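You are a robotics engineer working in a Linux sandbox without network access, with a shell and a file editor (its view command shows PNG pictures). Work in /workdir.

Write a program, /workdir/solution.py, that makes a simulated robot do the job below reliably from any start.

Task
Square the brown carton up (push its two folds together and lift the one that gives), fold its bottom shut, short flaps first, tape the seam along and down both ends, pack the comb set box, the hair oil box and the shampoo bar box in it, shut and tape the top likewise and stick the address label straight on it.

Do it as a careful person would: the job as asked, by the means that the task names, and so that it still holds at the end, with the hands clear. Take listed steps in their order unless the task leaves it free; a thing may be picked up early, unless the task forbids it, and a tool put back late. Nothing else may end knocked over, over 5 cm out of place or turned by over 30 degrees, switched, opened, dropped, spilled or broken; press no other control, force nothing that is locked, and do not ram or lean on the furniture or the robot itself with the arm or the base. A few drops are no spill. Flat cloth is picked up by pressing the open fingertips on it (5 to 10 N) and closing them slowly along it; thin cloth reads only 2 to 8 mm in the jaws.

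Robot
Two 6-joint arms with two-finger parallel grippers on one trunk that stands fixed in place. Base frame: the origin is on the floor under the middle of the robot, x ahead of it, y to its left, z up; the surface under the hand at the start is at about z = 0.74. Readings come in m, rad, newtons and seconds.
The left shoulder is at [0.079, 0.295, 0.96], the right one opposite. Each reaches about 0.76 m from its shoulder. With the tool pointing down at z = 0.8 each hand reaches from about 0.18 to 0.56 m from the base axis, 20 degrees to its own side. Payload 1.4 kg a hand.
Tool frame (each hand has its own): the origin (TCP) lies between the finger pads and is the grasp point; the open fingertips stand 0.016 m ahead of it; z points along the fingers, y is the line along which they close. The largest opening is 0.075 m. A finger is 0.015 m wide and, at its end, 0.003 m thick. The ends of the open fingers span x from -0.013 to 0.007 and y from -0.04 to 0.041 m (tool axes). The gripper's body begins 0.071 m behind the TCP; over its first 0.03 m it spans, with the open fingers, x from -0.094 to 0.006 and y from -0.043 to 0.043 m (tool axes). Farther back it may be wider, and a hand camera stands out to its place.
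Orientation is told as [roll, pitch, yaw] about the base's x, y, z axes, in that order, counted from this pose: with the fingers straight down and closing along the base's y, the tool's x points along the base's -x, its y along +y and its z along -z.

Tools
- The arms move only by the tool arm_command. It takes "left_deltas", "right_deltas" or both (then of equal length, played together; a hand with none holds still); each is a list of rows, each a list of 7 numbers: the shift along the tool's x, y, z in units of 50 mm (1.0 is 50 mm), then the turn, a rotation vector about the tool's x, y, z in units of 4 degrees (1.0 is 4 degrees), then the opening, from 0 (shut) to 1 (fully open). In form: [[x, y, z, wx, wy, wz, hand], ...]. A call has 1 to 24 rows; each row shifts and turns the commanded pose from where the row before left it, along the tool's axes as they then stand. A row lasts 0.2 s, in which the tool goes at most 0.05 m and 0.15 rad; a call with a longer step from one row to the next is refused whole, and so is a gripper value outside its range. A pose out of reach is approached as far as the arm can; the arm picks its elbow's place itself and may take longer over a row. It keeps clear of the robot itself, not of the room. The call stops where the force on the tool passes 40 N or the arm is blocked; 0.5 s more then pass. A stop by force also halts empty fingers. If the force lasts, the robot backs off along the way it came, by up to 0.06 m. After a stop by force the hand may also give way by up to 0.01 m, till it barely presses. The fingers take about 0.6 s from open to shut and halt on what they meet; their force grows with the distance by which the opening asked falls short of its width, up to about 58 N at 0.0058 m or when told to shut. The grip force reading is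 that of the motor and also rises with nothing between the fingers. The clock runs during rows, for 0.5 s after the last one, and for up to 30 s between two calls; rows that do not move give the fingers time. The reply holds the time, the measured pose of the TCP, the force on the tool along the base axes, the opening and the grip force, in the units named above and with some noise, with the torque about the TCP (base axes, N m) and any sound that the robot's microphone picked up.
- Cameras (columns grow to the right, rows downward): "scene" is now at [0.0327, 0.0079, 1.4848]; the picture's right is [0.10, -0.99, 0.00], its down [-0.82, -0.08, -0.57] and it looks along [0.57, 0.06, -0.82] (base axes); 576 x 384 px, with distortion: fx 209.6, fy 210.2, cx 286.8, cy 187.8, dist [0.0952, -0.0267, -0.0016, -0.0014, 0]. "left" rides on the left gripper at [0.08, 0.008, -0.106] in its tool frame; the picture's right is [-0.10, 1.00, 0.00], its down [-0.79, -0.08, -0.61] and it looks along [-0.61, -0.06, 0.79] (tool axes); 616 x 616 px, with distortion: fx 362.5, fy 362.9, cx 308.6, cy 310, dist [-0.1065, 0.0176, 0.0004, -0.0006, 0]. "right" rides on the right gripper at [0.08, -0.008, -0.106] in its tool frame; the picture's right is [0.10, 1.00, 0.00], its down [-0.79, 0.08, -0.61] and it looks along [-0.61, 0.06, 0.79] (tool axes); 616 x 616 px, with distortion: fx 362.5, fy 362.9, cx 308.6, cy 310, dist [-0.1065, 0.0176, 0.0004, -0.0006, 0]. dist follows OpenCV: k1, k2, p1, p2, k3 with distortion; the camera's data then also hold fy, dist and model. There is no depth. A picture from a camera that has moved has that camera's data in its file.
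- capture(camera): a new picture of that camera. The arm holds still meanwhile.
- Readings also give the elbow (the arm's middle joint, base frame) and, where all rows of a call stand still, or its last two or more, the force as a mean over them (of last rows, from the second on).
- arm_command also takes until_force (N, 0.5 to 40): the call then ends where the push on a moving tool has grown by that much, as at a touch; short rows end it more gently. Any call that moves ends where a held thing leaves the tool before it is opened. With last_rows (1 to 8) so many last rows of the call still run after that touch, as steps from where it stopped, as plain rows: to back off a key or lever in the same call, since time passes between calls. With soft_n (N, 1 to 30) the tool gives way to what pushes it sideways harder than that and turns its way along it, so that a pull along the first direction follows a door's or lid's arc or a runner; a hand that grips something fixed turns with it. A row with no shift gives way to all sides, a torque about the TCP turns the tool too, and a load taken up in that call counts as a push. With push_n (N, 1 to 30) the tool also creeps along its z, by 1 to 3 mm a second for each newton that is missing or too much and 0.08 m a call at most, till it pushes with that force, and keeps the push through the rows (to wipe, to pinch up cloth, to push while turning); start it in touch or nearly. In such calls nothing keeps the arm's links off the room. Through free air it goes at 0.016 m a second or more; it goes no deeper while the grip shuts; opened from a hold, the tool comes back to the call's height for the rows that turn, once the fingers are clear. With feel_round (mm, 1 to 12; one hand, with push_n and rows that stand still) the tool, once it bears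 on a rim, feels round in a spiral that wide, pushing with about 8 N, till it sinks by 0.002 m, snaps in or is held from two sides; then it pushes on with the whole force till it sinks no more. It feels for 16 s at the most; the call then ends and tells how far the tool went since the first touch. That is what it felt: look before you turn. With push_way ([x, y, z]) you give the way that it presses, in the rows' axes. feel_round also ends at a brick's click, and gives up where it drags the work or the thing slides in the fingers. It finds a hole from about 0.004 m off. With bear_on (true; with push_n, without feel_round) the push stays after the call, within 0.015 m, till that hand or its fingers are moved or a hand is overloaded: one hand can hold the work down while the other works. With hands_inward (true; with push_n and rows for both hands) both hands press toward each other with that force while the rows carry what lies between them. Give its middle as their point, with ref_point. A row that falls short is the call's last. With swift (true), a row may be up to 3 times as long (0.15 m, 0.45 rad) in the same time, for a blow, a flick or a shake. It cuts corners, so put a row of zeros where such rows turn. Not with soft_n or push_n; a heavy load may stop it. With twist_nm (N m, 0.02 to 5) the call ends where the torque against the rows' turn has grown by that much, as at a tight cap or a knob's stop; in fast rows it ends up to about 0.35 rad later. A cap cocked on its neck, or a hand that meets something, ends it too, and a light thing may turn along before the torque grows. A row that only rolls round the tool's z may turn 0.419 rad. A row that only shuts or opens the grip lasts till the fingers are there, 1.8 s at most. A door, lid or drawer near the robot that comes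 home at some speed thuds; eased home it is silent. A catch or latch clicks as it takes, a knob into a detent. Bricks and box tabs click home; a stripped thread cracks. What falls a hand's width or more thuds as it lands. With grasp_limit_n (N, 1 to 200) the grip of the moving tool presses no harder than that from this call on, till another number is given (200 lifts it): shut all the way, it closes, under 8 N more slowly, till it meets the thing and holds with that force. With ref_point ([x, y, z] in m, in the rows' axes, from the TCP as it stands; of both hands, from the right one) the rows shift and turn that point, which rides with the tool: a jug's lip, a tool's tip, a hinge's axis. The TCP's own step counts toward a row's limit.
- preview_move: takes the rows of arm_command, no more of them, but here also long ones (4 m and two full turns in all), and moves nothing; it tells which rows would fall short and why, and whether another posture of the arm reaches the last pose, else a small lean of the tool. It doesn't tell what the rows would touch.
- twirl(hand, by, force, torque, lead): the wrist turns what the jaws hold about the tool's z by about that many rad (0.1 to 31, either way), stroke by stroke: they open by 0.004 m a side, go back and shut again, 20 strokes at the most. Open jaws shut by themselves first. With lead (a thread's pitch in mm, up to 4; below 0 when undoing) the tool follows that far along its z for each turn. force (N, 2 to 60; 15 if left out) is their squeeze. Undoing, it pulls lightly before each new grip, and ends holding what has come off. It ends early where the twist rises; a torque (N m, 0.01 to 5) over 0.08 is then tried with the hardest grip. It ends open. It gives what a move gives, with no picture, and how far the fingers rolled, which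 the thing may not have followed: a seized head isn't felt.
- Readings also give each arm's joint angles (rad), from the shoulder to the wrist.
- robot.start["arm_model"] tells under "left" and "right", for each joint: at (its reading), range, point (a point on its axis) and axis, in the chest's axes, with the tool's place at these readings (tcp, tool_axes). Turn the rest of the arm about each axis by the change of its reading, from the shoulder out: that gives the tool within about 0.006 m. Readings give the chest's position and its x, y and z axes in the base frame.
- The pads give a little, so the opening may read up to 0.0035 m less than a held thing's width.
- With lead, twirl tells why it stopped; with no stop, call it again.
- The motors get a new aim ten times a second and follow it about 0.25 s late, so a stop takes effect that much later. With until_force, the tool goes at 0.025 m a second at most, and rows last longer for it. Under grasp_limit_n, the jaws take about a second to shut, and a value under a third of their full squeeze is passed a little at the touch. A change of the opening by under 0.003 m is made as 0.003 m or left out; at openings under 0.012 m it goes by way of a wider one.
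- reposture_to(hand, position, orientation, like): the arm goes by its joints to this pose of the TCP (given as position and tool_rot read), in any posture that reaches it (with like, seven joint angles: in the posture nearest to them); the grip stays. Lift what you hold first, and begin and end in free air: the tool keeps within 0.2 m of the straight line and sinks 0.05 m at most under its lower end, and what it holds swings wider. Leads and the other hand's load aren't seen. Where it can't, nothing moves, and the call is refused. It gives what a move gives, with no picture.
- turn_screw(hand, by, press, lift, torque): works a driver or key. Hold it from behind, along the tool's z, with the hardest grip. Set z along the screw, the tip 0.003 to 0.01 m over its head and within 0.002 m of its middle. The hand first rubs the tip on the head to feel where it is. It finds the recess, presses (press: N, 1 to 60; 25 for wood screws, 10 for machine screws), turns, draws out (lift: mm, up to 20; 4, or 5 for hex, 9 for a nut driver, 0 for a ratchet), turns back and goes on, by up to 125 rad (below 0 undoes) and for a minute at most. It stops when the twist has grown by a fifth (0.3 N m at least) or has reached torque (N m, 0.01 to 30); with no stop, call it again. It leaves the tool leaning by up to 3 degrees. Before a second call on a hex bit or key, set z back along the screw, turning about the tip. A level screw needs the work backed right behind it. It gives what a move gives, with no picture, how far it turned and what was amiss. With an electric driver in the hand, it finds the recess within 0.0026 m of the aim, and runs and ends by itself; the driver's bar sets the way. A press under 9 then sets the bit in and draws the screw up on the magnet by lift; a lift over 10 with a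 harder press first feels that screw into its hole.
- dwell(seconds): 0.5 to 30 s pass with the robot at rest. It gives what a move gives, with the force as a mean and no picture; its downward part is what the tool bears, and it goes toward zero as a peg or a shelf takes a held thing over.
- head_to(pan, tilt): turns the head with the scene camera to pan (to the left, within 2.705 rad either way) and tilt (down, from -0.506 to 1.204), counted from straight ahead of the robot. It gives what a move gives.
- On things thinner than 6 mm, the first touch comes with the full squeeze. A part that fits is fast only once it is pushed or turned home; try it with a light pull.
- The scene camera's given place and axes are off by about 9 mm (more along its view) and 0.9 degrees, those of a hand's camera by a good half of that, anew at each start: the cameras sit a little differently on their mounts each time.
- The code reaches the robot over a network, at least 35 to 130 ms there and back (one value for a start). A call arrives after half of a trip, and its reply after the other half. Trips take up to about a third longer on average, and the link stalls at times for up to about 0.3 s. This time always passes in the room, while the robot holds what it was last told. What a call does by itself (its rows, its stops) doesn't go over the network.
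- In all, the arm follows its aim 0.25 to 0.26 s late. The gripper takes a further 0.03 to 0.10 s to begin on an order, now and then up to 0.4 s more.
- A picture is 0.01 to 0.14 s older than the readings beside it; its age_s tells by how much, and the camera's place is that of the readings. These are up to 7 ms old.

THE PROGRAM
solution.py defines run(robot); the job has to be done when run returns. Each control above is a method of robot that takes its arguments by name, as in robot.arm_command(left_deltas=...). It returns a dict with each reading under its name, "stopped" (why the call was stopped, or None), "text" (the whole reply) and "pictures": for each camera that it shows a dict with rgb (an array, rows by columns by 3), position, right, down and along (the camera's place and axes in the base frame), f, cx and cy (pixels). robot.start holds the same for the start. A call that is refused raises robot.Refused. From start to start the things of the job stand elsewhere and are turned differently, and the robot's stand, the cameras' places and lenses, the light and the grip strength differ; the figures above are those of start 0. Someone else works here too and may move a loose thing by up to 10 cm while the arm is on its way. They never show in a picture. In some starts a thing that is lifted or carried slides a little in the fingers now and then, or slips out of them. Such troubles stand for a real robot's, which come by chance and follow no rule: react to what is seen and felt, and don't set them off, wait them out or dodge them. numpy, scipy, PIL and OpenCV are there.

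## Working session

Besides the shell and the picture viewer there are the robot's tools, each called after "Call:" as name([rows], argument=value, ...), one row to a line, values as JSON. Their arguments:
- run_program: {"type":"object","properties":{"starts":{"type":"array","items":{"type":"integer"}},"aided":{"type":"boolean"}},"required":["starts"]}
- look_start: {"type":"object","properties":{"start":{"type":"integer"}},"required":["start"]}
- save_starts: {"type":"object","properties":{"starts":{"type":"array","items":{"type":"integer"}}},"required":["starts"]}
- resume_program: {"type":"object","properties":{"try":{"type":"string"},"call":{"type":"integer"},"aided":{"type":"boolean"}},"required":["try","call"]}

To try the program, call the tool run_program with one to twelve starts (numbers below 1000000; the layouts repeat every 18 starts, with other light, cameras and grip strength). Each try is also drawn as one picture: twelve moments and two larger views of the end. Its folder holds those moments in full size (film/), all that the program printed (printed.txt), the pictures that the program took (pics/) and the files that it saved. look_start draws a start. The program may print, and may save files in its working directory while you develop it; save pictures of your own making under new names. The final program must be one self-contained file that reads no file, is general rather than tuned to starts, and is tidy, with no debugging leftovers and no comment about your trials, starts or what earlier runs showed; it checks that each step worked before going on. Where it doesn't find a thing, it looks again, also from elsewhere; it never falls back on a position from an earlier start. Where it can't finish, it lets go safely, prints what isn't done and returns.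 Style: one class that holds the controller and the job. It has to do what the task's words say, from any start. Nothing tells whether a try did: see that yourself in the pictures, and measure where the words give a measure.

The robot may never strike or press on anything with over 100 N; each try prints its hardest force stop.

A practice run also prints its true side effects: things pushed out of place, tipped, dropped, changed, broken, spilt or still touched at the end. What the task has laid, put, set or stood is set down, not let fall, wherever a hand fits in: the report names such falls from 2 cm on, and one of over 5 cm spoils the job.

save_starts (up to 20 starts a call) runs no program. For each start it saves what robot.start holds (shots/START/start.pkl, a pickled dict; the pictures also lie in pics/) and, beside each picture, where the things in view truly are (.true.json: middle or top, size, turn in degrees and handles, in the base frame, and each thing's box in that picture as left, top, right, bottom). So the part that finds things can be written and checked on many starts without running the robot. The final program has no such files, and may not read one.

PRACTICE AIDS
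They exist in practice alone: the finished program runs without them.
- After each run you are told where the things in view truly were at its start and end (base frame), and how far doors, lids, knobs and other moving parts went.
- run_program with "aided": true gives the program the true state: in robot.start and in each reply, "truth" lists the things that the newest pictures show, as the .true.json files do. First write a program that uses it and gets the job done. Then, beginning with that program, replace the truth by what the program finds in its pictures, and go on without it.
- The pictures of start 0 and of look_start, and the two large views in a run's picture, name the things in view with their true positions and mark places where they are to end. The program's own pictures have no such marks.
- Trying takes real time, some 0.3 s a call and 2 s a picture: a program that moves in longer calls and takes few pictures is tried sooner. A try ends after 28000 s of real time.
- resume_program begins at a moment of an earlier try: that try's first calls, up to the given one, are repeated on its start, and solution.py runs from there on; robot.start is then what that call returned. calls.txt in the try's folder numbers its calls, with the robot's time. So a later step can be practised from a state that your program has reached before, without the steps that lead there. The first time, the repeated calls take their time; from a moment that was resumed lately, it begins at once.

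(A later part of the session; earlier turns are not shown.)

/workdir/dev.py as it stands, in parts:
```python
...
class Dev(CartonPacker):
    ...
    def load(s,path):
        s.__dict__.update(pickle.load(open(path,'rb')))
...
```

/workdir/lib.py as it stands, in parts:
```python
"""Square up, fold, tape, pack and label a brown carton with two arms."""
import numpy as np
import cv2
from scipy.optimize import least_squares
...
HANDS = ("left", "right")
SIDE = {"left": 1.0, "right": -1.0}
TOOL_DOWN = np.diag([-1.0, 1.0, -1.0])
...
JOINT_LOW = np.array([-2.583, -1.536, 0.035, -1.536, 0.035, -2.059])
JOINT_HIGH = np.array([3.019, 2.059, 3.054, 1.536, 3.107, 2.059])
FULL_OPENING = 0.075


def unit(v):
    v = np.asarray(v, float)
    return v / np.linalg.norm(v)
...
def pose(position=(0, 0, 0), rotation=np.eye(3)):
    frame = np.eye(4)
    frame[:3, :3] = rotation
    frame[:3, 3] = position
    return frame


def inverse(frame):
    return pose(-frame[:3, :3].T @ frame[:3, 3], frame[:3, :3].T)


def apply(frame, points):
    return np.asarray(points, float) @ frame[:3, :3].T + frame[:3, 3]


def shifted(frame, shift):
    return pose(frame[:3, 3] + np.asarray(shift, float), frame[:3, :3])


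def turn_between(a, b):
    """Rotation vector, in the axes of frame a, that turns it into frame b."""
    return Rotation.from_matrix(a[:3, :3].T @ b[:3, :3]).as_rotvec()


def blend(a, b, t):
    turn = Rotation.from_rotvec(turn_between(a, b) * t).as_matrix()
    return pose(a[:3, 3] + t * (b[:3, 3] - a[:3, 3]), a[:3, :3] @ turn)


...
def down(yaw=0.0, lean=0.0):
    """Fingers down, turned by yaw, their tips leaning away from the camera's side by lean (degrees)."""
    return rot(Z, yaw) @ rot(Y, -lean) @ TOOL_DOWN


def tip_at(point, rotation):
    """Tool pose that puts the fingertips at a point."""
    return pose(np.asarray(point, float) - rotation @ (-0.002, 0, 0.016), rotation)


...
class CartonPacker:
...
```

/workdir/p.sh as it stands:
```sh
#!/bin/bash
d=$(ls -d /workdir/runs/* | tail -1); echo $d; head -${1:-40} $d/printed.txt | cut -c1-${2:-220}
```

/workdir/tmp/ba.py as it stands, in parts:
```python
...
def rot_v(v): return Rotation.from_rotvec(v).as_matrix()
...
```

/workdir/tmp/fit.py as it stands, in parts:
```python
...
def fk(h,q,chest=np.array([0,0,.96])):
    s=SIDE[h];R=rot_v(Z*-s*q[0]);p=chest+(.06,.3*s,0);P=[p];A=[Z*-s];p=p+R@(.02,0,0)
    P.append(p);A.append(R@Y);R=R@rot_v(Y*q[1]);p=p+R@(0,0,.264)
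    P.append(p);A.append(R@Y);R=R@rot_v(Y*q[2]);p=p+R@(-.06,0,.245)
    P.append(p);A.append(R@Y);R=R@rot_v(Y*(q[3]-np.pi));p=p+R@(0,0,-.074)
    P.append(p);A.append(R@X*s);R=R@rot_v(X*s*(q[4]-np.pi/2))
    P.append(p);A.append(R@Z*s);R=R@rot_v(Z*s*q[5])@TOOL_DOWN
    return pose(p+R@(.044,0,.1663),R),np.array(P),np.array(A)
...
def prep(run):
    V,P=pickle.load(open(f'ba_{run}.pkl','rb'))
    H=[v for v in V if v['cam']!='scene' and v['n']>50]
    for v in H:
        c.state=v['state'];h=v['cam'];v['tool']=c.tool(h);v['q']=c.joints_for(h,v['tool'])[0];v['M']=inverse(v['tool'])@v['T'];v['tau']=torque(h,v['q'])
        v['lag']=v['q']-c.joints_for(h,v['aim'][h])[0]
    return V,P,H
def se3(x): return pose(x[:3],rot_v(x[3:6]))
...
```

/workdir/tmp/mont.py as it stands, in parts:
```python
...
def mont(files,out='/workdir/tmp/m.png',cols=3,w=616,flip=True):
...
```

View /workdir/tmp/m.png

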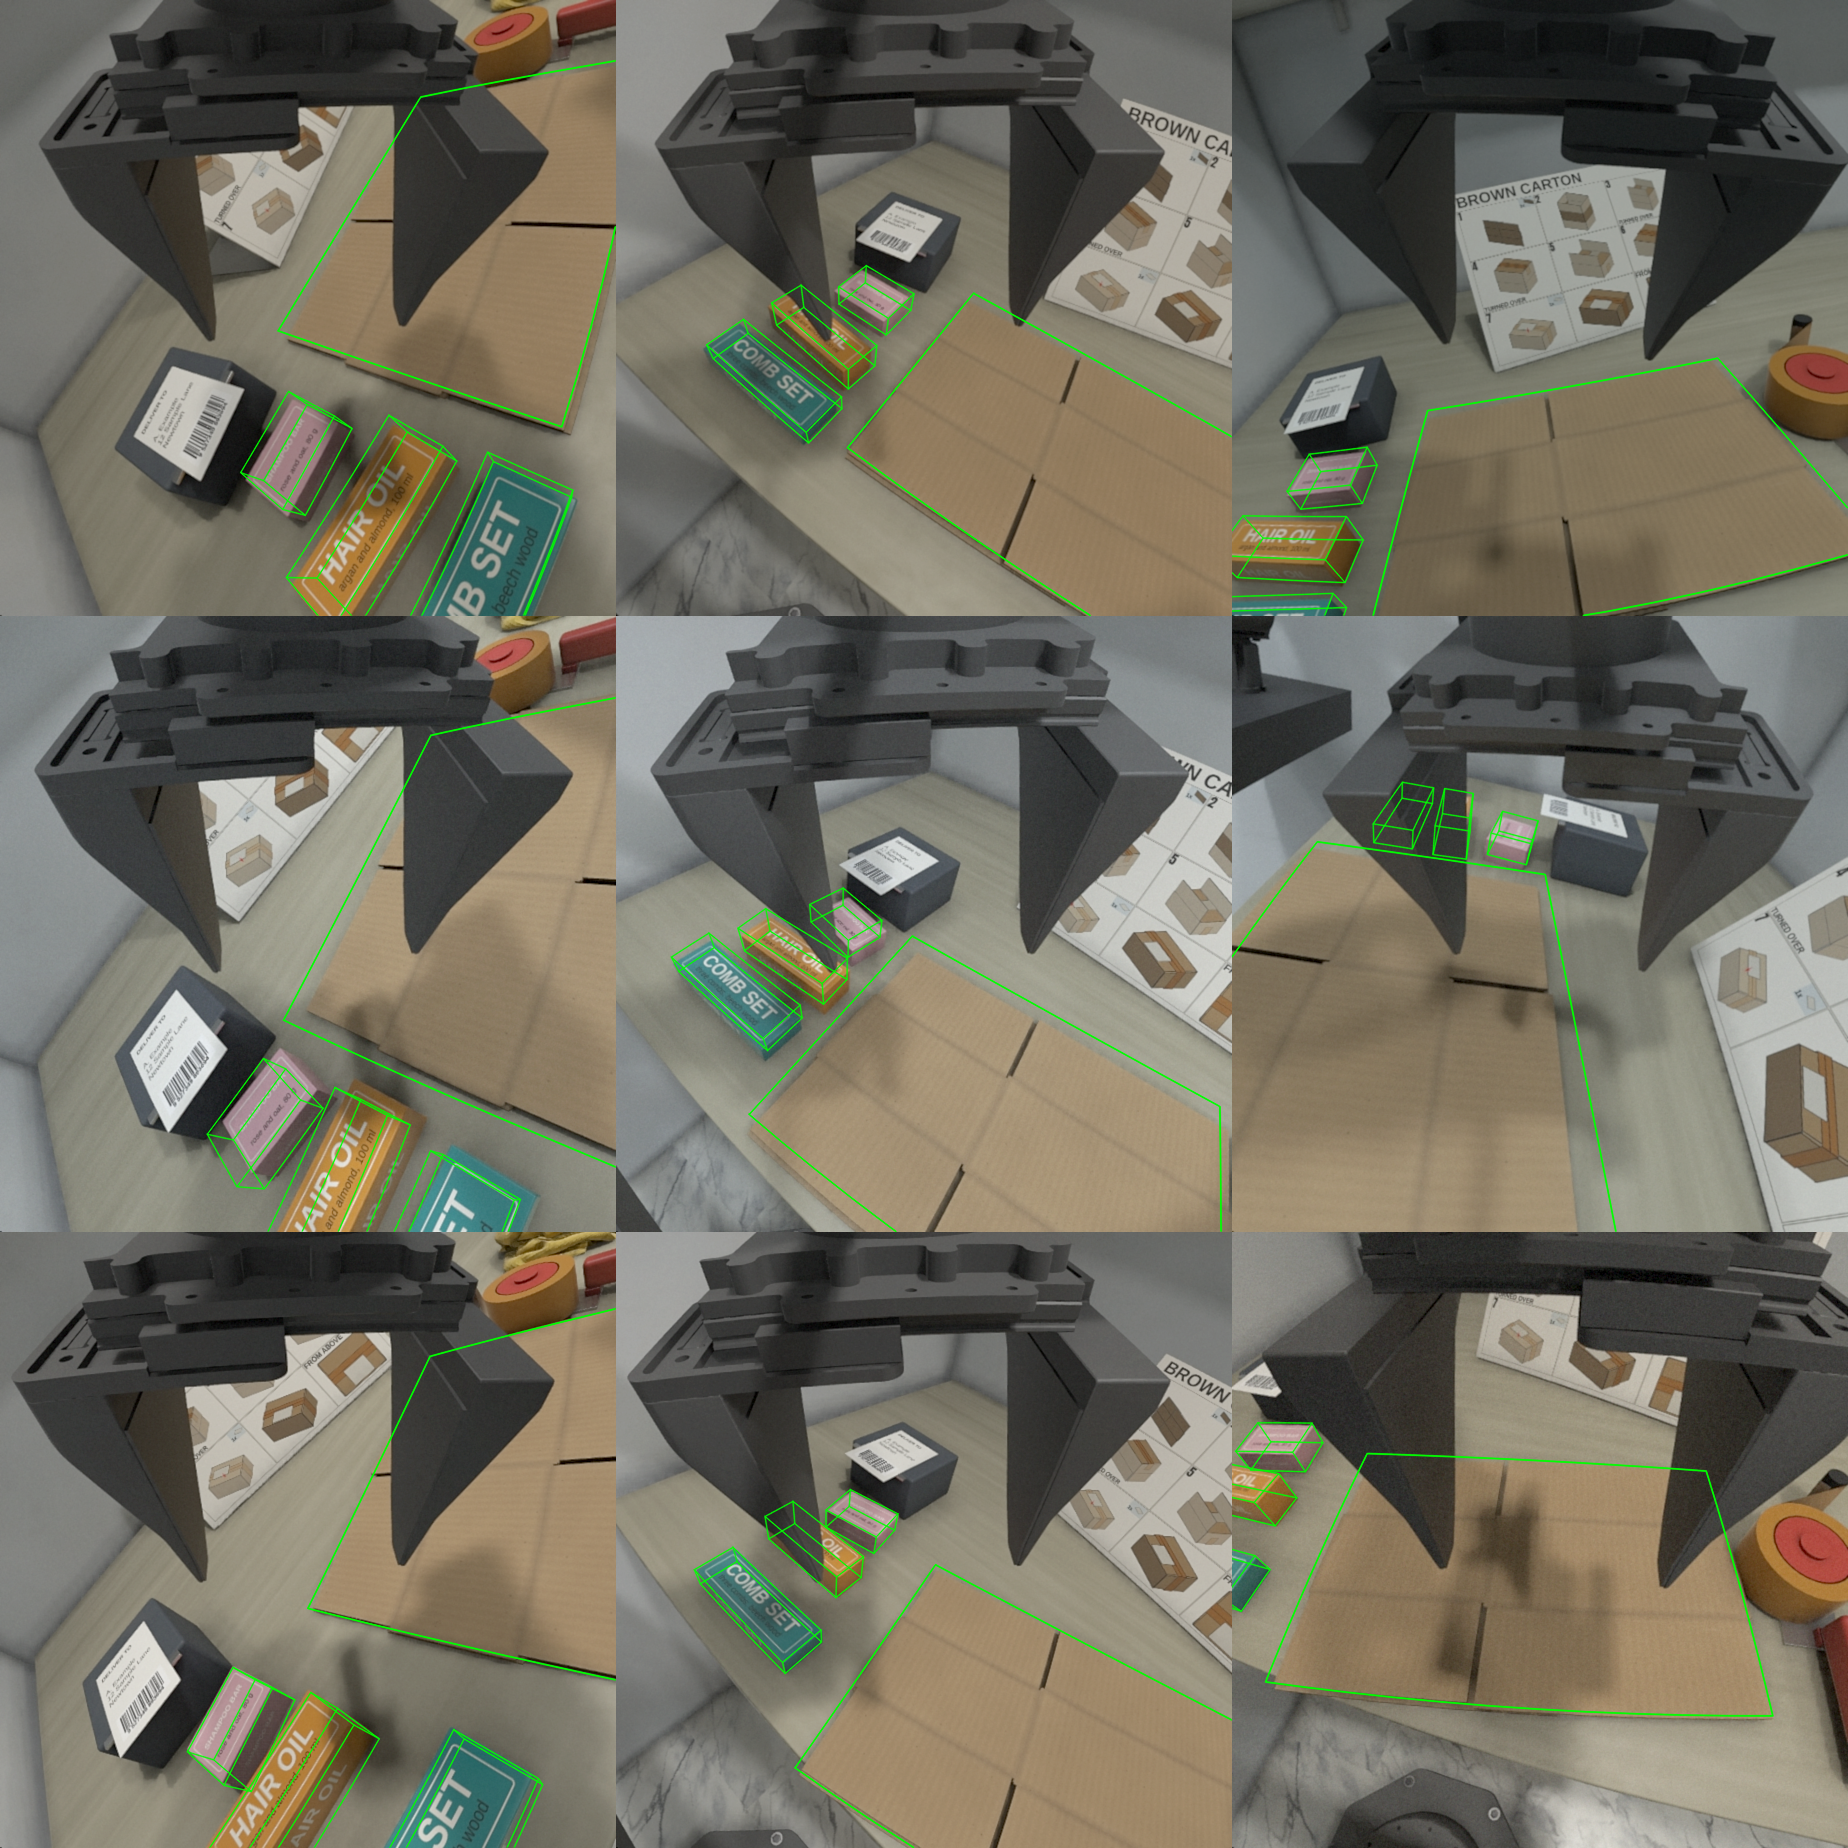

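```bash
cd /workdir/tmp; cat > fit3.py <<'E'
from fit import *
for run in sys.argv[1:]:
    V,P,H=prep(run)
    for name,sb,sr,sl in(('shift',.02,1e-5,1e-5),('shift+rot',.02,.02,1e-5)):
      sig=np.r_[[1]*7,np.tile(np.r_[[.03]*6,[.008]*3,[.007]*3,[sb]*3,[sr]*3,[.002,.002,.002,.01,.02,.02],[.005]*6],2)]
      def res(x,show=False):
        G=se3(x[:6]);out=[]
        for v in H:
            k=7+30*(v['cam']=='right');y=x[k:k+30]
            v['true']=se3(y[12:18])@fk(v['cam'],v['q']+y[:6]+y[18:24]*v['tau']+y[24:30]*v['lag']*100)[0]
            v['Tm']=Tm=v['true']@v['M']@se3(y[6:12])
            Tb=v['Tba'].copy();Tb[:3,3]=(Tb[:3,3]-(.4,0,.74))*(1+x[6])+(.4,0,.74);Tb=G@Tb
            out.append(np.r_[(Tb[:3,3]-Tm[:3,3])*1000,Tm[:3,:3]@turn_between(Tm,Tb)*300])
        out=np.array(out)
        return out if show else np.r_[out.ravel()/.5,x/sig]
      s=least_squares(res,np.zeros(67),x_scale=np.minimum(sig,.02));o=res(s.x,True)
      print(run,name,'rms',o.std(0).round(2),s.x[:7])
      for k,h in((7,'left'),(37,'right')):
        y=(s.x[k:k+30]*1e3).round(1);print('   off',y[:6],'mount',y[6:12],'base',y[12:18],'flex',y[18:24],'lag',y[24:30])
for n in range(18):
    s=pickle.load(open(f'../shots/{n}/start.pkl','rb'));print(n,s['chest position'],s['left_position'],s['right_position'],s['left_tool_rot'],s['right_tool_rot'],s['head pan, tilt'],[s['pictures'][c]['f'] for c in('scene','left','right')],s['pictures']['left']['rgb'].shape)
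E
time OMP_NUM_THREADS=1 python3 fit3.py 007_start0 007_start1 007_start2
```

```text
007_start0 shift rms [0.42 0.46 0.52 0.71 0.58 0.54] [-0.0117  0.0296  0.0029  0.0142  0.0126 -0.0312 -0.011 ]
   off [  2.7  14.7  -2.   17.8  -2.6 -61.3] mount [ 1.7 -3.7 -4.6  4.4 -4.1  0.9] base [ 1.7 -0.5 -1.3  0.  -0.  -0. ] flex [-0.   0.5 -0.5  3.6  3.9 21. ] lag [6.  0.7 0.3 2.  2.3 3.2]
   off [  5.1   2.    6.8 -17.   17.   48.8] mount [3.  2.8 3.6 6.3 1.4 4.2] base [-1.7  0.5  1.3 -0.   0.   0. ] flex [-0.   1.1 -0.4  7.7 28.8 37.2] lag [4.8 1.  0.4 1.9 2.1 2.5]
007_start0 shift+rot rms [0.42 0.48 0.43 0.51 0.47 0.49] [-0.0109  0.0333  0.0026  0.0186  0.0121 -0.025  -0.0109]
   off [ -4.6  22.2   0.3  15.8  -3.7 -60.9] mount [ 1.8 -3.9 -4.3  5.3 -4.2  1.1] base [ 10.3  -1.2  -0.4  -0.7 -10.4  -1.1] flex [ 0.   0.6 -0.3  5.6 20.7 21.5] lag [6.3 0.7 0.6 2.  2.4 3. ]
   off [  9.4  -3.5   6.4 -16.1  17.1  47.7] mount [3.  3.  3.3 4.7 1.6 3.9] base [-10.3   1.2   0.4   0.7  10.3   1.1] flex [-0.   0.7 -0.9  6.1 10.5 31.2] lag [4.  1.2 0.1 1.5 1.7 2.9]
007_start1 shift rms [0.45 0.5  0.42 0.41 0.51 0.45] [-0.0343 -0.0115  0.0025 -0.0083  0.0287 -0.0001  0.0225]
   off [ 10.9   7.5 -13.3   9.3  27.6 -13.6] mount [ 3.2 -0.6  1.  -6.7  0.8  1.6] base [-10.9   0.4   0.5  -0.    0.   -0. ] flex [ 0.   0.7  1.1  7.9 13.9 -1.3] lag [4.6 0.6 0.1 0.3 0.9 1.6]
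   off [ -3.9   1.3  11.4  86.  -21.2 -20.8] mount [ 4.1  2.5 -9.   6.6  5.1  2. ] base [11.  -0.4 -0.5  0.  -0.   0. ] flex [-0.   0.8  0.7  9.8 25.6 26.3] lag [3.9 0.4 0.2 0.4 0.6 0.3]
007_start1 shift+rot rms [0.45 0.5  0.42 0.4  0.51 0.45] [-0.0349 -0.011   0.002  -0.0078  0.0297  0.0001  0.0227]
   off [  9.7   8.8 -12.8   9.5  28.5 -13.8] mount [ 3.2 -0.7  1.  -6.6  0.9  1.6] base [-10.8  -1.4   0.6  -1.8  -0.1  -1.1] flex [ 0.   0.7  1.1  8.2 17.4  1.3] lag [4.5 0.7 0.  0.4 1.1 1.6]
   off [ -5.    2.2  11.6  85.9 -20.5 -21.1] mount [ 4.2  2.5 -9.   6.7  5.1  2.1] base [10.9  1.4 -0.6  1.8  0.1  1.1] flex [-0.   0.9  0.7  9.9 27.8 28.1] lag [3.9 0.5 0.2 0.4 0.6 0.3]
007_start2 shift rms [0.5  0.53 0.4  0.4  0.32 0.46] [-0.0112 -0.0052 -0.0005  0.0056  0.0128  0.0321 -0.0017]
   off [ 2.2 -3.4  3.2 -9.7 14.1 45.7] mount [-2.6 -2.5  1.4 -4.5  6.2  2. ] base [-1.8 -0.2  1.8 -0.   0.  -0. ] flex [-0.   0.8 -1.1 10.5 24.9 -0.7] lag [ 4.8  0.5  0.3 -0.1  0.8  1.7]
   off [ -0.3   3.4 -13.1   8.2   0.8 -40.1] mount [ 5.4 -1.  13.9 -1.3  0.1 -3. ] base [ 1.9  0.2 -1.8  0.  -0.   0. ] flex [-0.   0.7  0.4  5.6  4.9  5.3] lag [4.4 0.5 0.  0.3 0.9 1.3]
007_start2 shift+rot rms [0.5  0.53 0.35 0.25 0.25 0.43] [-0.0112 -0.0071 -0.0004  0.0034  0.0128  0.0288 -0.0016]
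   off [ 5.3 -8.8 -1.  -8.5 15.3 45.4] mount [-2.6 -2.4  1.2 -5.1  6.1  2.1] base [-6.7  0.4  1.2  0.6  5.8 -0.3] flex [ 0.   0.9 -0.6  9.9 15.3  2.6] lag [4.6 0.5 0.2 0.  0.7 1.7]
   off [ -3.8   7.4 -13.7   6.7   0.2 -39.8] mount [ 5.4 -1.1 14.  -0.1  0.1 -3.1] base [ 6.7 -0.4 -1.2 -0.6 -5.8  0.3] flex [ 0.   0.7  0.9  6.3 15.7  5.8] lag [ 4.5  0.4 -0.1  0.2  1.   1.4]
0 [-0.0001, 0.0001, 0.9601] [0.3242, 0.2245, 0.9831] [0.2683, -0.0506, 0.9819] [-0.003, 0.0, 0.002] [0.0, -0.004, 0.0] [0.099, 0.965] [209.6, 362.5, 362.5] (616, 616, 3)
1 [-0.0, 0.0, 0.96] [0.3448, 0.2768, 0.9596] [0.324, -0.0778, 0.9602] [0.005, -0.002, 0.0] [0.012, 0.0, 0.002] [0.234, 1.03] [228.2, 362.5, 362.5] (616, 616, 3)
2 [0.0001, 0.0001, 0.96] [0.371, 0.229, 0.9602] [0.2683, -0.0459, 0.9603] [-0.007, 0.002, 0.0] [0.009, 0.0, 0.001] [0.23, 1.026] [292.2, 362.5, 362.5] (616, 616, 3)
3 [-0.0001, 0.0, 0.96] [0.3103, 0.2427, 0.9601] [0.2663, -0.0641, 0.99] [0.012, 0.011, -0.002] [0.0, -0.007, 0.003] [0.143, 0.993] [247.7, 362.5, 362.5] (616, 616, 3)
4 [0.0, 0.0001, 0.9599] [0.3088, 0.3727, 1.0281] [0.2677, 0.0479, 0.9599] [0.007, 0.002, -0.009] [0.003, 0.003, 0.003] [0.927, 0.99] [240.0, 362.5, 362.5] (616, 616, 3)
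5 [-0.0001, 0.0, 0.9599] [0.3694, 0.2144, 0.96] [0.2566, -0.094, 1.0126] [0.007, -0.002, -0.001] [-0.002, -0.006, 0.001] [0.103, 1.03] [234.0, 362.5, 362.5] (616, 616, 3)
6 [0.0001, 0.0001, 0.9601] [0.2824, 0.1745, 1.0256] [0.2732, -0.0201, 0.9599] [-0.004, 0.011, -0.005] [-0.002, -0.009, 0.002] [0.368, 0.986] [264.0, 362.5, 362.5] (616, 616, 3)
7 [0.0, 0.0, 0.96] [0.2932, 0.161, 1.0207] [0.3144, -0.1102, 0.9602] [0.004, -0.005, -0.004] [0.009, -0.002, 0.002] [0.08, 0.972] [262.1, 362.5, 362.5] (616, 616, 3)
8 [-0.0, 0.0, 0.9601] [0.3299, 0.4266, 0.9613] [0.271, 0.0166, 0.9618] [0.01, -0.004, 0.002] [0.007, 0.003, 0.004] [0.326, 1.049] [256.4, 362.5, 362.5] (616, 616, 3)
9 [0.0001, 0.0001, 0.9599] [0.2951, 0.1535, 0.9805] [0.2671, -0.0593, 0.9598] [-0.009, 0.002, -0.003] [0.0, -0.007, 0.003] [0.243, 1.035] [237.1, 362.5, 362.5] (616, 616, 3)
10 [-0.0, 0.0001, 0.9599] [0.2835, 0.2736, 0.9916] [0.2707, -0.0289, 0.961] [-0.009, -0.004, -0.002] [0.011, 0.0, 0.002] [0.351, 1.079] [283.4, 362.5, 362.5] (616, 616, 3)
11 [0.0, -0.0001, 0.96] [0.3247, 0.2224, 0.9596] [0.2675, -0.0547, 0.9599] [-0.007, 0.004, 0.0] [-0.002, -0.004, 0.001] [0.065, 1.1] [257.1, 362.5, 362.5] (616, 616, 3)
12 [0.0001, 0.0001, 0.9597] [0.3636, 0.2603, 0.9601] [0.3227, -0.0802, 0.9602] [0.005, -0.004, -0.002] [0.009, 0.0, 0.003] [0.36, 1.014] [220.3, 362.5, 362.5] (616, 616, 3)
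13 [-0.0001, 0.0001, 0.9599] [0.2903, 0.1632, 1.0223] [0.2677, -0.0548, 0.9602] [-0.011, 0.0, -0.003] [0.002, -0.005, 0.003] [0.072, 1.054] [214.8, 362.5, 362.5] (616, 616, 3)
14 [-0.0001, -0.0001, 0.96] [0.3244, 0.2251, 0.9902] [0.2664, -0.0622, 0.9602] [0.002, 0.0, -0.002] [0.0, -0.005, 0.0] [0.08, 1.014] [240.4, 362.5, 362.5] (616, 616, 3)
15 [0.0002, -0.0001, 0.9601] [0.2841, 0.2726, 0.9605] [0.2718, -0.0107, 0.9613] [-0.011, -0.002, -0.001] [0.007, 0.004, 0.002] [0.305, 1.066] [283.5, 362.5, 362.5] (616, 616, 3)
16 [0.0002, -0.0, 0.96] [0.3022, 0.145, 0.9602] [0.3146, -0.1029, 0.9808] [0.005, -0.007, -0.002] [-0.002, 0.014, 0.003] [0.002, 0.988] [214.7, 362.5, 362.5] (616, 616, 3)
17 [0.0001, -0.0001, 0.96] [0.2725, 0.0279, 0.961] [0.3168, -0.3098, 0.9598] [-0.002, -0.008, -0.004] [0.007, -0.002, 0.01] [-0.253, 0.977] [242.8, 362.5, 362.5] (616, 616, 3)
real	0m17.995s
user	0m17.867s
sys	0m0.079s
```

```bash
cd /workdir
cat > src/10_motion.py <<'E'
    def __init__(self, robot):
        self.robot = robot
        self.state = robot.start
        self.chest = np.array(self.state["chest position"], float)
        self.command = {h: self.reading(h) for h in HANDS}
        self.aim = dict(self.command)
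        self.opening = {h: min(1.0, self.state[h + "_gripper_width"] / FULL_OPENING) for h in HANDS}
        self.errors = {"left": np.zeros(15), "right": np.zeros(15), "scene": np.zeros(6)}
        self.mount = {h: inverse(self.command[h]) @ self.given_frame(self.state["pictures"][h]) for h in HANDS}
        self.drag = {h: np.zeros(6) for h in HANDS}

    # ------------------------------------------------------------------ kinematics

    def reading(self, hand):
        turn = Rotation.from_euler("xyz", self.state[hand + "_tool_rot"]).as_matrix()
        return pose(self.state[hand + "_position"], turn @ TOOL_DOWN)

    def force(self, hand):
        return np.array(self.state[hand + "_contact_force"], float)

    def width(self, hand):
        return self.state[hand + "_gripper_width"]

    def links(self, hand, q):
        """Tool pose for joint angles, with a point and the axis of every joint."""
        side = SIDE[hand]
        offsets = ((0.06, 0.3 * side, 0), (0.02, 0, 0), (0, 0, 0.264), (-0.06, 0, 0.245), (0, 0, -0.074), (0, 0, 0))
        local_axes = (-side * Z, Y, Y, Y, side * X, side * Z)
        point, turn, points, axes = self.chest, np.eye(3), [], []
        for offset, axis, angle in zip(offsets, local_axes, q - (0, 0, 0, np.pi, np.pi / 2, 0)):
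            point = point + turn @ offset
            points.append(point)
            axes.append(turn @ axis)
            turn = turn @ cv2.Rodrigues(axis * angle)[0]
        turn = turn @ TOOL_DOWN
        return pose(point + turn @ (0.044, 0, 0.1663), turn), np.array(points), np.array(axes)

    def joints_for(self, hand, frame):
        """Joint angles for a tool pose and their least distance from a limit (negative: out of reach)."""
        side = SIDE[hand]
        wrist = apply(frame, (-0.044, 0, -0.1663)) - self.chest - (0.06, 0.3 * side, 0)
        azimuth = np.arctan2(wrist[1], wrist[0])
        c, s = np.cos(azimuth), np.sin(azimuth)
        m = np.array([[c, s, 0], [-s, c, 0], [0, 0, 1]]) @ frame[:3, :3] @ TOOL_DOWN
        pitch = np.pi + np.arctan2(m[0, 2], m[2, 2])
        if pitch > 1.7 * np.pi:
            pitch -= 2 * np.pi
        sway = -np.arcsin(np.clip(m[1, 2], -1, 1))
        roll = np.arctan2(m[1, 0], m[1, 1])
        out = np.hypot(wrist[0], wrist[1]) - 0.02 - 0.074 * np.sin(pitch)
        up = wrist[2] - 0.074 * np.cos(pitch)
        upper, fore = 0.264, np.hypot(0.245, 0.06)
        cosine = (out ** 2 + up ** 2 - upper ** 2 - fore ** 2) / (2 * upper * fore)
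        bend = np.arccos(np.clip(cosine, -1, 1))
        shoulder = np.arctan2(out, up) - np.arctan2(fore * np.sin(bend), upper + fore * np.cos(bend))
        elbow = bend + np.arctan2(0.06, 0.245)
        q = np.array([-side * azimuth, shoulder, elbow, pitch - shoulder - elbow, np.pi / 2 + side * sway, side * roll])
        margin = min(np.min(q - JOINT_LOW), np.min(JOINT_HIGH - q), 4 * (0.985 - cosine))
        return q, margin

    def sag(self, hand, q):
        """How far the hand's weight bends each joint beyond its reading."""
        frame, points, axes = self.links(hand, q)
        torques = np.cross(apply(frame, (-0.04, 0, -0.13)) - points, (0, 0, -11.0))
        return JOINT_FLEX * np.sum(torques * axes, axis=1)

    def true_pose(self, hand, q, errors=None):
        errors = self.errors[hand] if errors is None else errors
        return shifted(self.links(hand, q + errors[:6] + self.sag(hand, q))[0], errors[6:9])

    def motor_angles(self, hand, frame):
        """Joint readings at which the tool truly has this pose."""
        q = self.joints_for(hand, shifted(frame, -self.errors[hand][6:9]))[0]
        return q - self.errors[hand][:6] - self.sag(hand, q)

    def tool(self, hand):
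        return self.true_pose(hand, self.joints_for(hand, self.reading(hand))[0])

    def reach(self, hand, frames):
        """The least margin to the joints' limits over these tool poses."""
        worst = np.inf
        for frame in frames:
            q, margin = self.joints_for(hand, shifted(frame, -self.errors[hand][6:9]))
            q = q - self.errors[hand][:6]
            worst = min(worst, margin, np.min(q - JOINT_LOW), np.min(JOINT_HIGH - q))
        return worst

    # ------------------------------------------------------------------ motion

    def call(self, name, **arguments):
        reply = getattr(self.robot, name)(**arguments)
        if "time_s" in reply:
            self.state = reply
        return reply

    def move(self, left=None, right=None, speed=1.0, **options):
        """Lead the hands through poses; an entry is a pose, an opening in m, or a pair of both."""
        paths = {h: p if isinstance(p, list) else [p] for h, p in zip(HANDS, (left, right)) if p is not None}
        rows = {h: [] for h in paths}
        at = {h: (self.aim[h], self.opening[h]) for h in paths}
        for i in range(max(map(len, paths.values()))):
            goals, count = {}, 1
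            for h, path in paths.items():
                entry = path[min(i, len(path) - 1)]
                if not isinstance(entry, tuple):
                    entry = (entry, None) if isinstance(entry, np.ndarray) else (at[h][0], entry)
                opening = at[h][1] if entry[1] is None else np.clip(entry[1] / FULL_OPENING, 0, 1)
                goals[h] = (entry[0], opening)
                distance = np.linalg.norm(entry[0][:3, 3] - at[h][0][:3, 3])
                angle = np.linalg.norm(turn_between(at[h][0], entry[0]))
                count = max(count, int(np.ceil(max(distance / 0.035, angle / 0.11) / speed - 1e-6)))
            for h in paths:
                rows[h] += [(blend(at[h][0], goals[h][0], (k + 1) / count), goals[h][1]) for k in range(count)]
            at = goals
        return self.play(rows, **options)

    def play(self, rows, **options):
        """Send rows of (pose, opening); returns why the motion was stopped, or None."""
        for first in range(0, len(next(iter(rows.values()))), 24):
            deltas = {}
            for h, listed in rows.items():
                deltas[h + "_deltas"] = []
                before = self.motor_angles(h, self.aim[h])
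                for frame, opening in listed[first:first + 24]:
                    q = self.motor_angles(h, frame)
                    self.drag[h] = np.clip(self.drag[h] + 2 * (q - before), -JOINT_FRICTION, JOINT_FRICTION)
                    deltas[h + "_deltas"].append(self.row(h, q + self.drag[h], opening))
                    self.aim[h], self.opening[h], before = frame, opening, q
            stopped = self.call("arm_command", **deltas, **options)["stopped"]
            if stopped:
                for h in rows:
                    self.command[h], self.aim[h], self.drag[h] = self.reading(h), self.tool(h), np.zeros(6)
                return stopped
        return None

    def row(self, hand, q, opening):
        """The row that takes the commanded pose to these joint readings."""
        frame = self.links(hand, np.clip(q, JOINT_LOW + 0.002, JOINT_HIGH - 0.002))[0]
        shift = apply(inverse(self.command[hand]), frame[:3, 3])
        turn = turn_between(self.command[hand], frame)
        part = 1 / max(1.0, np.linalg.norm(shift) / 0.049, np.linalg.norm(turn) / 0.148)
        self.command[hand] = blend(self.command[hand], frame, part)
        return [float(v) for v in (*(part * shift / 0.05), *(part * np.degrees(turn) / 4), opening)]

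    def miss(self, hand):
        """Where the fingertips are, counted from where they are meant to be."""
        return apply(self.tool(hand), TIP) - apply(self.aim[hand], TIP)

    def settle(self, *hands, tolerance=0.0012):
        """In free air, take up what the joints' friction has left of the last motion."""
        for _ in range(4):
            off = [h for h in hands if np.linalg.norm(self.miss(h)) > tolerance]
            if not off:
                return
            deltas = {}
            for h in off:
                wanted = self.motor_angles(h, self.aim[h])
                lag = wanted - self.joints_for(h, self.reading(h))[0]
                self.drag[h] = np.clip(self.drag[h] + lag, -JOINT_FRICTION - 0.03, JOINT_FRICTION + 0.03)
                deltas[h + "_deltas"] = [self.row(h, wanted + self.drag[h], self.opening[h])]
            self.call("arm_command", **deltas)

E
cat > src/20_calib.py <<'E'
    # ------------------------------------------------------------------ cameras

    @staticmethod
    def given_frame(picture):
        u, _, v = np.linalg.svd(np.column_stack([picture["right"], picture["down"], picture["along"]]))
        return pose(picture["position"], u @ v)

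    def look(self, camera):
        return self.as_view(camera, self.call("capture", camera=camera)["pictures"][camera])

    def as_view(self, camera, picture):
        view = {"camera": camera, "rgb": np.asarray(picture["rgb"], np.uint8), "given": self.given_frame(picture),
                "dist": np.array(picture.get("dist", np.zeros(5)), float),
                "lens": np.array([[picture["f"], 0, picture["cx"]], [0, picture.get("fy", picture["f"]), picture["cy"]], [0, 0, 1]])}
        if camera in HANDS:
            view["q"] = self.joints_for(camera, view["given"] @ inverse(self.mount[camera]))[0]
        view["frame"] = self.camera_frame(view, self.errors[camera])
        return view

    def camera_frame(self, view, errors):
        camera = view["camera"]
        base = self.true_pose(camera, view["q"], errors) @ self.mount[camera] if camera in HANDS else view["given"]
        return base @ pose(errors[-6:-3], cv2.Rodrigues(errors[-3:])[0])

    @staticmethod
    def project(view, points):
        """Pixels of points; NaN for those behind or far beside the camera."""
        local = apply(inverse(view["frame"]), points)
        with np.errstate(divide="ignore", invalid="ignore"):
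            x, y = local[..., 0] / local[..., 2], local[..., 1] / local[..., 2]
            r2 = np.where((local[..., 2] > 0.01) & (x * x + y * y < 3.2), x * x + y * y, np.nan)
        k1, k2, p1, p2, k3 = view["dist"]
        radial = 1 + r2 * (k1 + r2 * (k2 + r2 * k3))
        bent = np.stack([x * radial + 2 * p1 * x * y + p2 * (r2 + 2 * x * x), y * radial + p1 * (r2 + 2 * y * y) + 2 * p2 * x * y], -1)
        return bent * np.diag(view["lens"])[:2] + view["lens"][:2, 2]

    @staticmethod
    def sight_lines(view, pixels):
        """Unit directions of pixels, in the camera's axes."""
        pixels = np.asarray(pixels, float).reshape(-1, 1, 2)
        flat = cv2.undistortPointsIter(pixels, view["lens"], view["dist"], None, None, (3, 30, 1e-9))[:, 0]
        lines = np.column_stack([flat, np.ones(len(flat))])
        return lines / np.linalg.norm(lines, axis=1, keepdims=True)

    def on_level(self, view, pixels, height):
        """Where pixels lie if they show things at this height."""
        lines = self.sight_lines(view, pixels) @ view["frame"][:3, :3].T
        return view["frame"][:3, 3] + lines * ((height - view["frame"][2, 3]) / np.minimum(lines[:, 2:], -1e-3))

    # ------------------------------------------------------------------ self-calibration

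    def matches(self, views):
        """Sight lines of the features that two views share, for all pairs of views."""
        sift, equalise, features = cv2.SIFT_create(2000, contrastThreshold=0.015), cv2.createCLAHE(3, (6, 6)), []
        for view in views:
            zoom = 2 if view["camera"] == "scene" else 1
            grey = equalise.apply(cv2.cvtColor(view["rgb"], cv2.COLOR_RGB2GRAY))
            keys, codes = sift.detectAndCompute(cv2.resize(grey, None, fx=zoom, fy=zoom, interpolation=cv2.INTER_CUBIC), None)
            pixels = (np.array([k.pt for k in keys]) + 0.25) / zoom - 0.5
            features.append((self.sight_lines(view, pixels), np.sqrt(codes / codes.sum(1, keepdims=True))))
        found = []
        for i, j in itertools.combinations(range(len(views)), 2):
            if views[i]["camera"] == views[j]["camera"] == "scene":
                continue
            likeness = features[i][1] @ features[j][1].T
            rows, best = np.arange(len(likeness)), likeness.argmax(1)
            mutual, top = likeness.argmax(0)[best] == rows, likeness[rows, best]
            likeness[rows, best] = 0
            good = mutual & (1 - top < 0.64 * (1 - likeness.max(1)))
            a, b = features[i][0][good], features[j][0][best[good]]
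            moved = np.linalg.norm(a - b, axis=1) > 0.012
            plausible = np.abs(self.ray_gaps(views[i]["frame"][None], views[j]["frame"][None], a, b)) < 0.15
            a, b = a[moved & plausible], b[moved & plausible]
            if len(a) < 14:
                continue
            inliers = cv2.findEssentialMat(a[:, :2] / a[:, 2:], b[:, :2] / b[:, 2:], np.eye(3), cv2.RANSAC, 0.999, 0.003)[1]
            keep = np.flatnonzero(inliers) if inliers is not None else []
            if len(keep) >= 14:
                keep = keep[np.linspace(0, len(keep) - 1, min(len(keep), 50)).astype(int)]
                found.append(np.column_stack([np.full(len(keep), i), np.full(len(keep), j), a[keep], b[keep]]))
        return np.vstack(found) if found else np.zeros((0, 8))

    @staticmethod
    def ray_gaps(frames_a, frames_b, a, b):
        """The angles by which pairs of sight lines miss each other."""
        a, b = (frames_a[:, :3, :3] @ a[..., None])[..., 0], (frames_b[:, :3, :3] @ b[..., None])[..., 0]
        base = frames_b[:, :3, 3] - frames_a[:, :3, 3]
        across_a, across_b = np.cross(base, a), np.cross(base, b)
        return np.sum(across_a * b, 1) / np.sqrt(np.sum(across_a ** 2 + across_b ** 2, 1) + 1e-12)

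    def calibrate(self, views):
        """Find the offsets of joints, arm bases and cameras that make all views agree; returns how well they do."""
        found = self.matches(views)
        i, j = found[:, :2].astype(int).T
        arm_spread = [0.01, 0.012, 0.015, 0.04, 0.03, 0.04] + [0.015] * 3 + [0.004, 0.004, 0.008] + [0.006] * 3
        spread = np.array(arm_spread * 2 + [0.007, 0.007, 0.012] + [0.01] * 3)
        usual = {h: pose((0.38, 0.17 * SIDE[h], 0.85), down()) for h in HANDS}
        usual_q = {h: self.joints_for(h, usual[h])[0] for h in HANDS}

        def split(x):
            return dict(zip(HANDS + ("scene",), np.split(x * spread, [15, 30])))

        def gaps(x):
            errors = split(x)
            frames = np.array([self.camera_frame(v, errors[v["camera"]]) for v in views])
            return self.ray_gaps(frames[i], frames[j], found[:, 2:5], found[:, 5:])

        def residuals(x, weights):
            drift = [self.true_pose(h, usual_q[h], split(x)[h])[:3, 3] - usual[h][:3, 3] for h in HANDS]
            return np.concatenate([weights * gaps(x) / 0.006, x, np.ravel(drift) / 0.005])

        x = np.zeros(36)
        for scale in (0.1, 0.03, 0.01, 0.005, 0.003, 0.003, 0.003):
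            weights = 1 / (1 + (gaps(x) / scale) ** 2)
            x = least_squares(residuals, x, args=(weights,), max_nfev=3).x
        agreeing = np.abs(gaps(x)) < 0.004
        self.errors = split(x)
        for view in views:
            view["frame"] = self.camera_frame(view, self.errors[view["camera"]])
        for h in HANDS:
            self.aim[h] = self.true_pose(h, self.joints_for(h, self.command[h])[0] - self.drag[h])
        cameras = np.array([v["camera"] for v in views])
        return {c: int(np.sum(agreeing & ((cameras[i] == c) | (cameras[j] == c)))) for c in self.errors}

E
python3 - <<'E'
s=open('/workdir/src/00_head.py').read()
s=s.replace("import numpy as np\n","import itertools\n\nimport numpy as np\n")
s=s.replace("FULL_OPENING = 0.075\n","FULL_OPENING = 0.075\nTIP = np.array([-0.002, 0.0, 0.016])\nJOINT_FLEX = np.array([0, 0.0012, 0, 0.0075, 0.016, 0.016])\nJOINT_FRICTION = np.array([0.004, 0.010, 0.010, 0.007, 0.007, 0.006])\n")
s=s.replace("rotation @ (-0.002, 0, 0.016)","rotation @ TIP")
open('/workdir/src/00_head.py','w').write(s)
E
./build.sh exp/e3.py; cd tmp; cat > cal1.py <<'E'
from ba import *
import time
def evalu(c,V):
    # compare with free BA poses after a similarity alignment
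    H=[v for v in V if v['n']>60]; Tm=[c.as_view(v['cam'],{**v,'rgb':np.zeros((1,1,3))})['frame'] for v in H]
    def res(x):
        G=pose(x[:3],rot_v(x[3:6]));out=[]
        for v,T in zip(H,Tm):
            Tb=v['Tba'].copy();Tb[:3,3]=(Tb[:3,3]-(.4,0,.74))*(1+x[6])+(.4,0,.74);Tb=G@Tb
            p=apply(inverse(T),(.4,-.05,.8))
            out.append(np.r_[(apply(Tb,p)-apply(T,p))*1e3,(Tb[:3,3]-T[:3,3])*1e3])
        return np.array(out)
    s=least_squares(lambda x:res(x).ravel(),np.zeros(7));o=res(s.x);cams=np.array([v['cam'] for v in H])
    return s.x[6].round(4),{k:np.sqrt((o[cams==k]**2).mean(0)).round(1) for k in set(cams)}
if __name__=='__main__':
  rng=np.random.default_rng(0)
  for n in(0,1,2):
    V,P=pickle.load(open(f'ba_007_start{n}.pkl','rb'))
    class R_: start=pickle.load(open(f'/workdir/shots/{n}/start.pkl','rb'))
    for k in(7,7,11):
        c=CartonPacker(R_)
        S=[V[0]]+[v for h in HANDS for v in rng.permutation([v for v in V if v['cam']==h])[:k]]
        views=[c.as_view(v['cam'],load(v['file'])) for v in S]
        t=time.time();g=c.calibrate(views);print(n,k,g,round(time.time()-t,1),evalu(c,V))
        for h in HANDS: print('    ',(c.errors[h]*1e3).round())
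E
OMP_NUM_THREADS=1 python3 cal1.py
```

```text
0 7 {'left': 1999, 'right': 2129, 'scene': 376} 8.0 (np.float64(-0.0015), {np.str_('scene'): array([0.9, 0.4, 0.4, 0.5, 0.7, 0.6]), np.str_('left'): array([1.3, 1.2, 1.6, 0.9, 2.6, 1.5]), np.str_('right'): array([1. , 1.5, 1.2, 1.1, 2.2, 1.7])})
     [  8.  -5.  -4.  19.  -3. -66.   4.   0.  -3.   1.  -4.  -6.   2.  -1.   1.]
     [  5. -16.  21. -26.  18.  49.  -1.  -3.   3.   3.   2.   2.   3.   2.   1.]
0 7 {'left': 1602, 'right': 1678, 'scene': 257} 8.8 (np.float64(-0.0048), {np.str_('scene'): array([1. , 0.4, 0.6, 0.6, 0.6, 0.9]), np.str_('left'): array([2. , 1.7, 1.9, 1.7, 1.5, 1.4]), np.str_('right'): array([1.1, 1.1, 0.8, 0.8, 1.3, 1. ])})
     [  3.  -6.  25.  -7.   4. -70.   3.  -5.   7.   0.  -7.  -1.   7.  -2.   0.]
     [ -2.  -5.   4. -16.  17.  50.  -1.  -1.  -1.   3.   3.   1.   1.   1.   1.]
0 11 {'left': 5396, 'right': 5671, 'scene': 604} 15.3 (np.float64(-0.0026), {np.str_('scene'): array([0.3, 0.6, 0.4, 0.9, 0.6, 0.7]), np.str_('left'): array([2.3, 1.5, 1.7, 2. , 2.4, 1.7]), np.str_('right'): array([1.3, 1.6, 1.3, 1.2, 1.4, 1.2])})
     [  6.  -5.  20.   3.  -1. -67.   5.  -1.   7.   1.  -8.  -0.   2.  -3.  -1.]
     [  2.   9. -11. -16.  19.  51.  -5.  -5.   1.   4.   1.   4.   5.   4.   3.]
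1 7 {'left': 742, 'right': 470, 'scene': 120} 9.4 (np.float64(0.0007), {np.str_('scene'): array([0.3, 0.3, 3.9, 3.1, 1.4, 5.7]), np.str_('left'): array([2.8, 2.3, 1.1, 3.7, 2. , 4. ]), np.str_('right'): array([2.9, 4.7, 1.5, 3.7, 4.8, 3.3])})
     [  6.   9.  -3.   7.  25. -15.   2.  -2.   4.   2.   1.  -0.  -5.   1.   1.]
     [  2.   1.  14.  93. -19. -11.  26.   2.   0.   4.   1. -12.   4.   7.   3.]
1 7 {'left': 1162, 'right': 547, 'scene': 191} 10.0 (np.float64(0.003), {np.str_('scene'): array([2.4, 1.2, 4.2, 4. , 2.2, 5.2]), np.str_('left'): array([2.4, 1.6, 1.1, 3.7, 1.3, 4.1]), np.str_('right'): array([2.6, 2. , 1.3, 5.1, 3.9, 2.6])})
     [  2.  -1. -15.  28.  24. -16.   2.  -2.  -4.   3.   2.   0.  -8.   0.  -1.]
     [ -3.   5.   6.  93. -25. -22.  23.   2.   2.   1.   2.  -6.   6.   8.   5.]
1 11 {'left': 2948, 'right': 1966, 'scene': 293} 17.8 (np.float64(0.0128), {np.str_('scene'): array([2.1, 0.5, 4.2, 3.3, 1.9, 5.1]), np.str_('left'): array([1.6, 1.6, 1.1, 3.7, 1.9, 3.9]), np.str_('right'): array([2.9, 2.2, 0.9, 4. , 4.5, 2.1])})
     [  4.  -1.  -2.  11.  24. -22.   2.  -0.   1.   3.   1.  -1.  -8.   2.   2.]
     [ -0.   0. -16. 115. -26. -20.  22.  -2.  -7.   4.   2. -10.   3.   5.   1.]
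2 7 {'left': 1351, 'right': 1275, 'scene': 458} 7.7 (np.float64(0.0095), {np.str_('scene'): array([2.9, 1.2, 0.1, 2.1, 0.6, 0.4]), np.str_('left'): array([1.3, 1.5, 1.1, 2. , 1.3, 1.2]), np.str_('right'): array([0.9, 1.4, 0.8, 1.7, 1.5, 1. ])})
     [ -4.   4.   4. -18.  11.  42.  -5.   2.   4.  -1.  -3.  -0.  -5.   4.   2.]
     [ -1.  -0.  -7.   8.  -3. -39.   1.   3.  -3.   5.  -1.  13.   1.  -0.  -3.]
2 7 {'left': 1191, 'right': 981, 'scene': 355} 8.9 (np.float64(0.0086), {np.str_('scene'): array([2.4, 1.7, 0.2, 2. , 1.1, 0.4]), np.str_('left'): array([1. , 1.3, 0.8, 1.7, 1.7, 1.1]), np.str_('right'): array([1.2, 1.3, 1.4, 1.9, 1.7, 1.3])})
     [-7.  4. -8. -8. 15. 40. -7.  1.  1. -2. -2. -1. -4.  4.  3.]
     [ -3.  -8.   1.   4.   0. -43.   2.   5.  -2.   5.  -1.  12.   0.   0.  -2.]
2 11 {'left': 4619, 'right': 4195, 'scene': 721} 15.2 (np.float64(0.0075), {np.str_('scene'): array([1.5, 1. , 0.4, 1.1, 0.8, 0.2]), np.str_('left'): array([0.8, 0.7, 0.5, 1. , 0.8, 0.8]), np.str_('right'): array([0.8, 0.9, 0.7, 1.2, 1.3, 1. ])})
     [ -2.   7.  -4. -15.  16.  45.  -7.   4.   2.  -2.  -2.  -1.  -4.   4.   3.]
     [  2.   1.  -5.   3.   0. -39.   0.   2.  -0.   6.  -1.  14.  -0.  -1.  -4.]
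```

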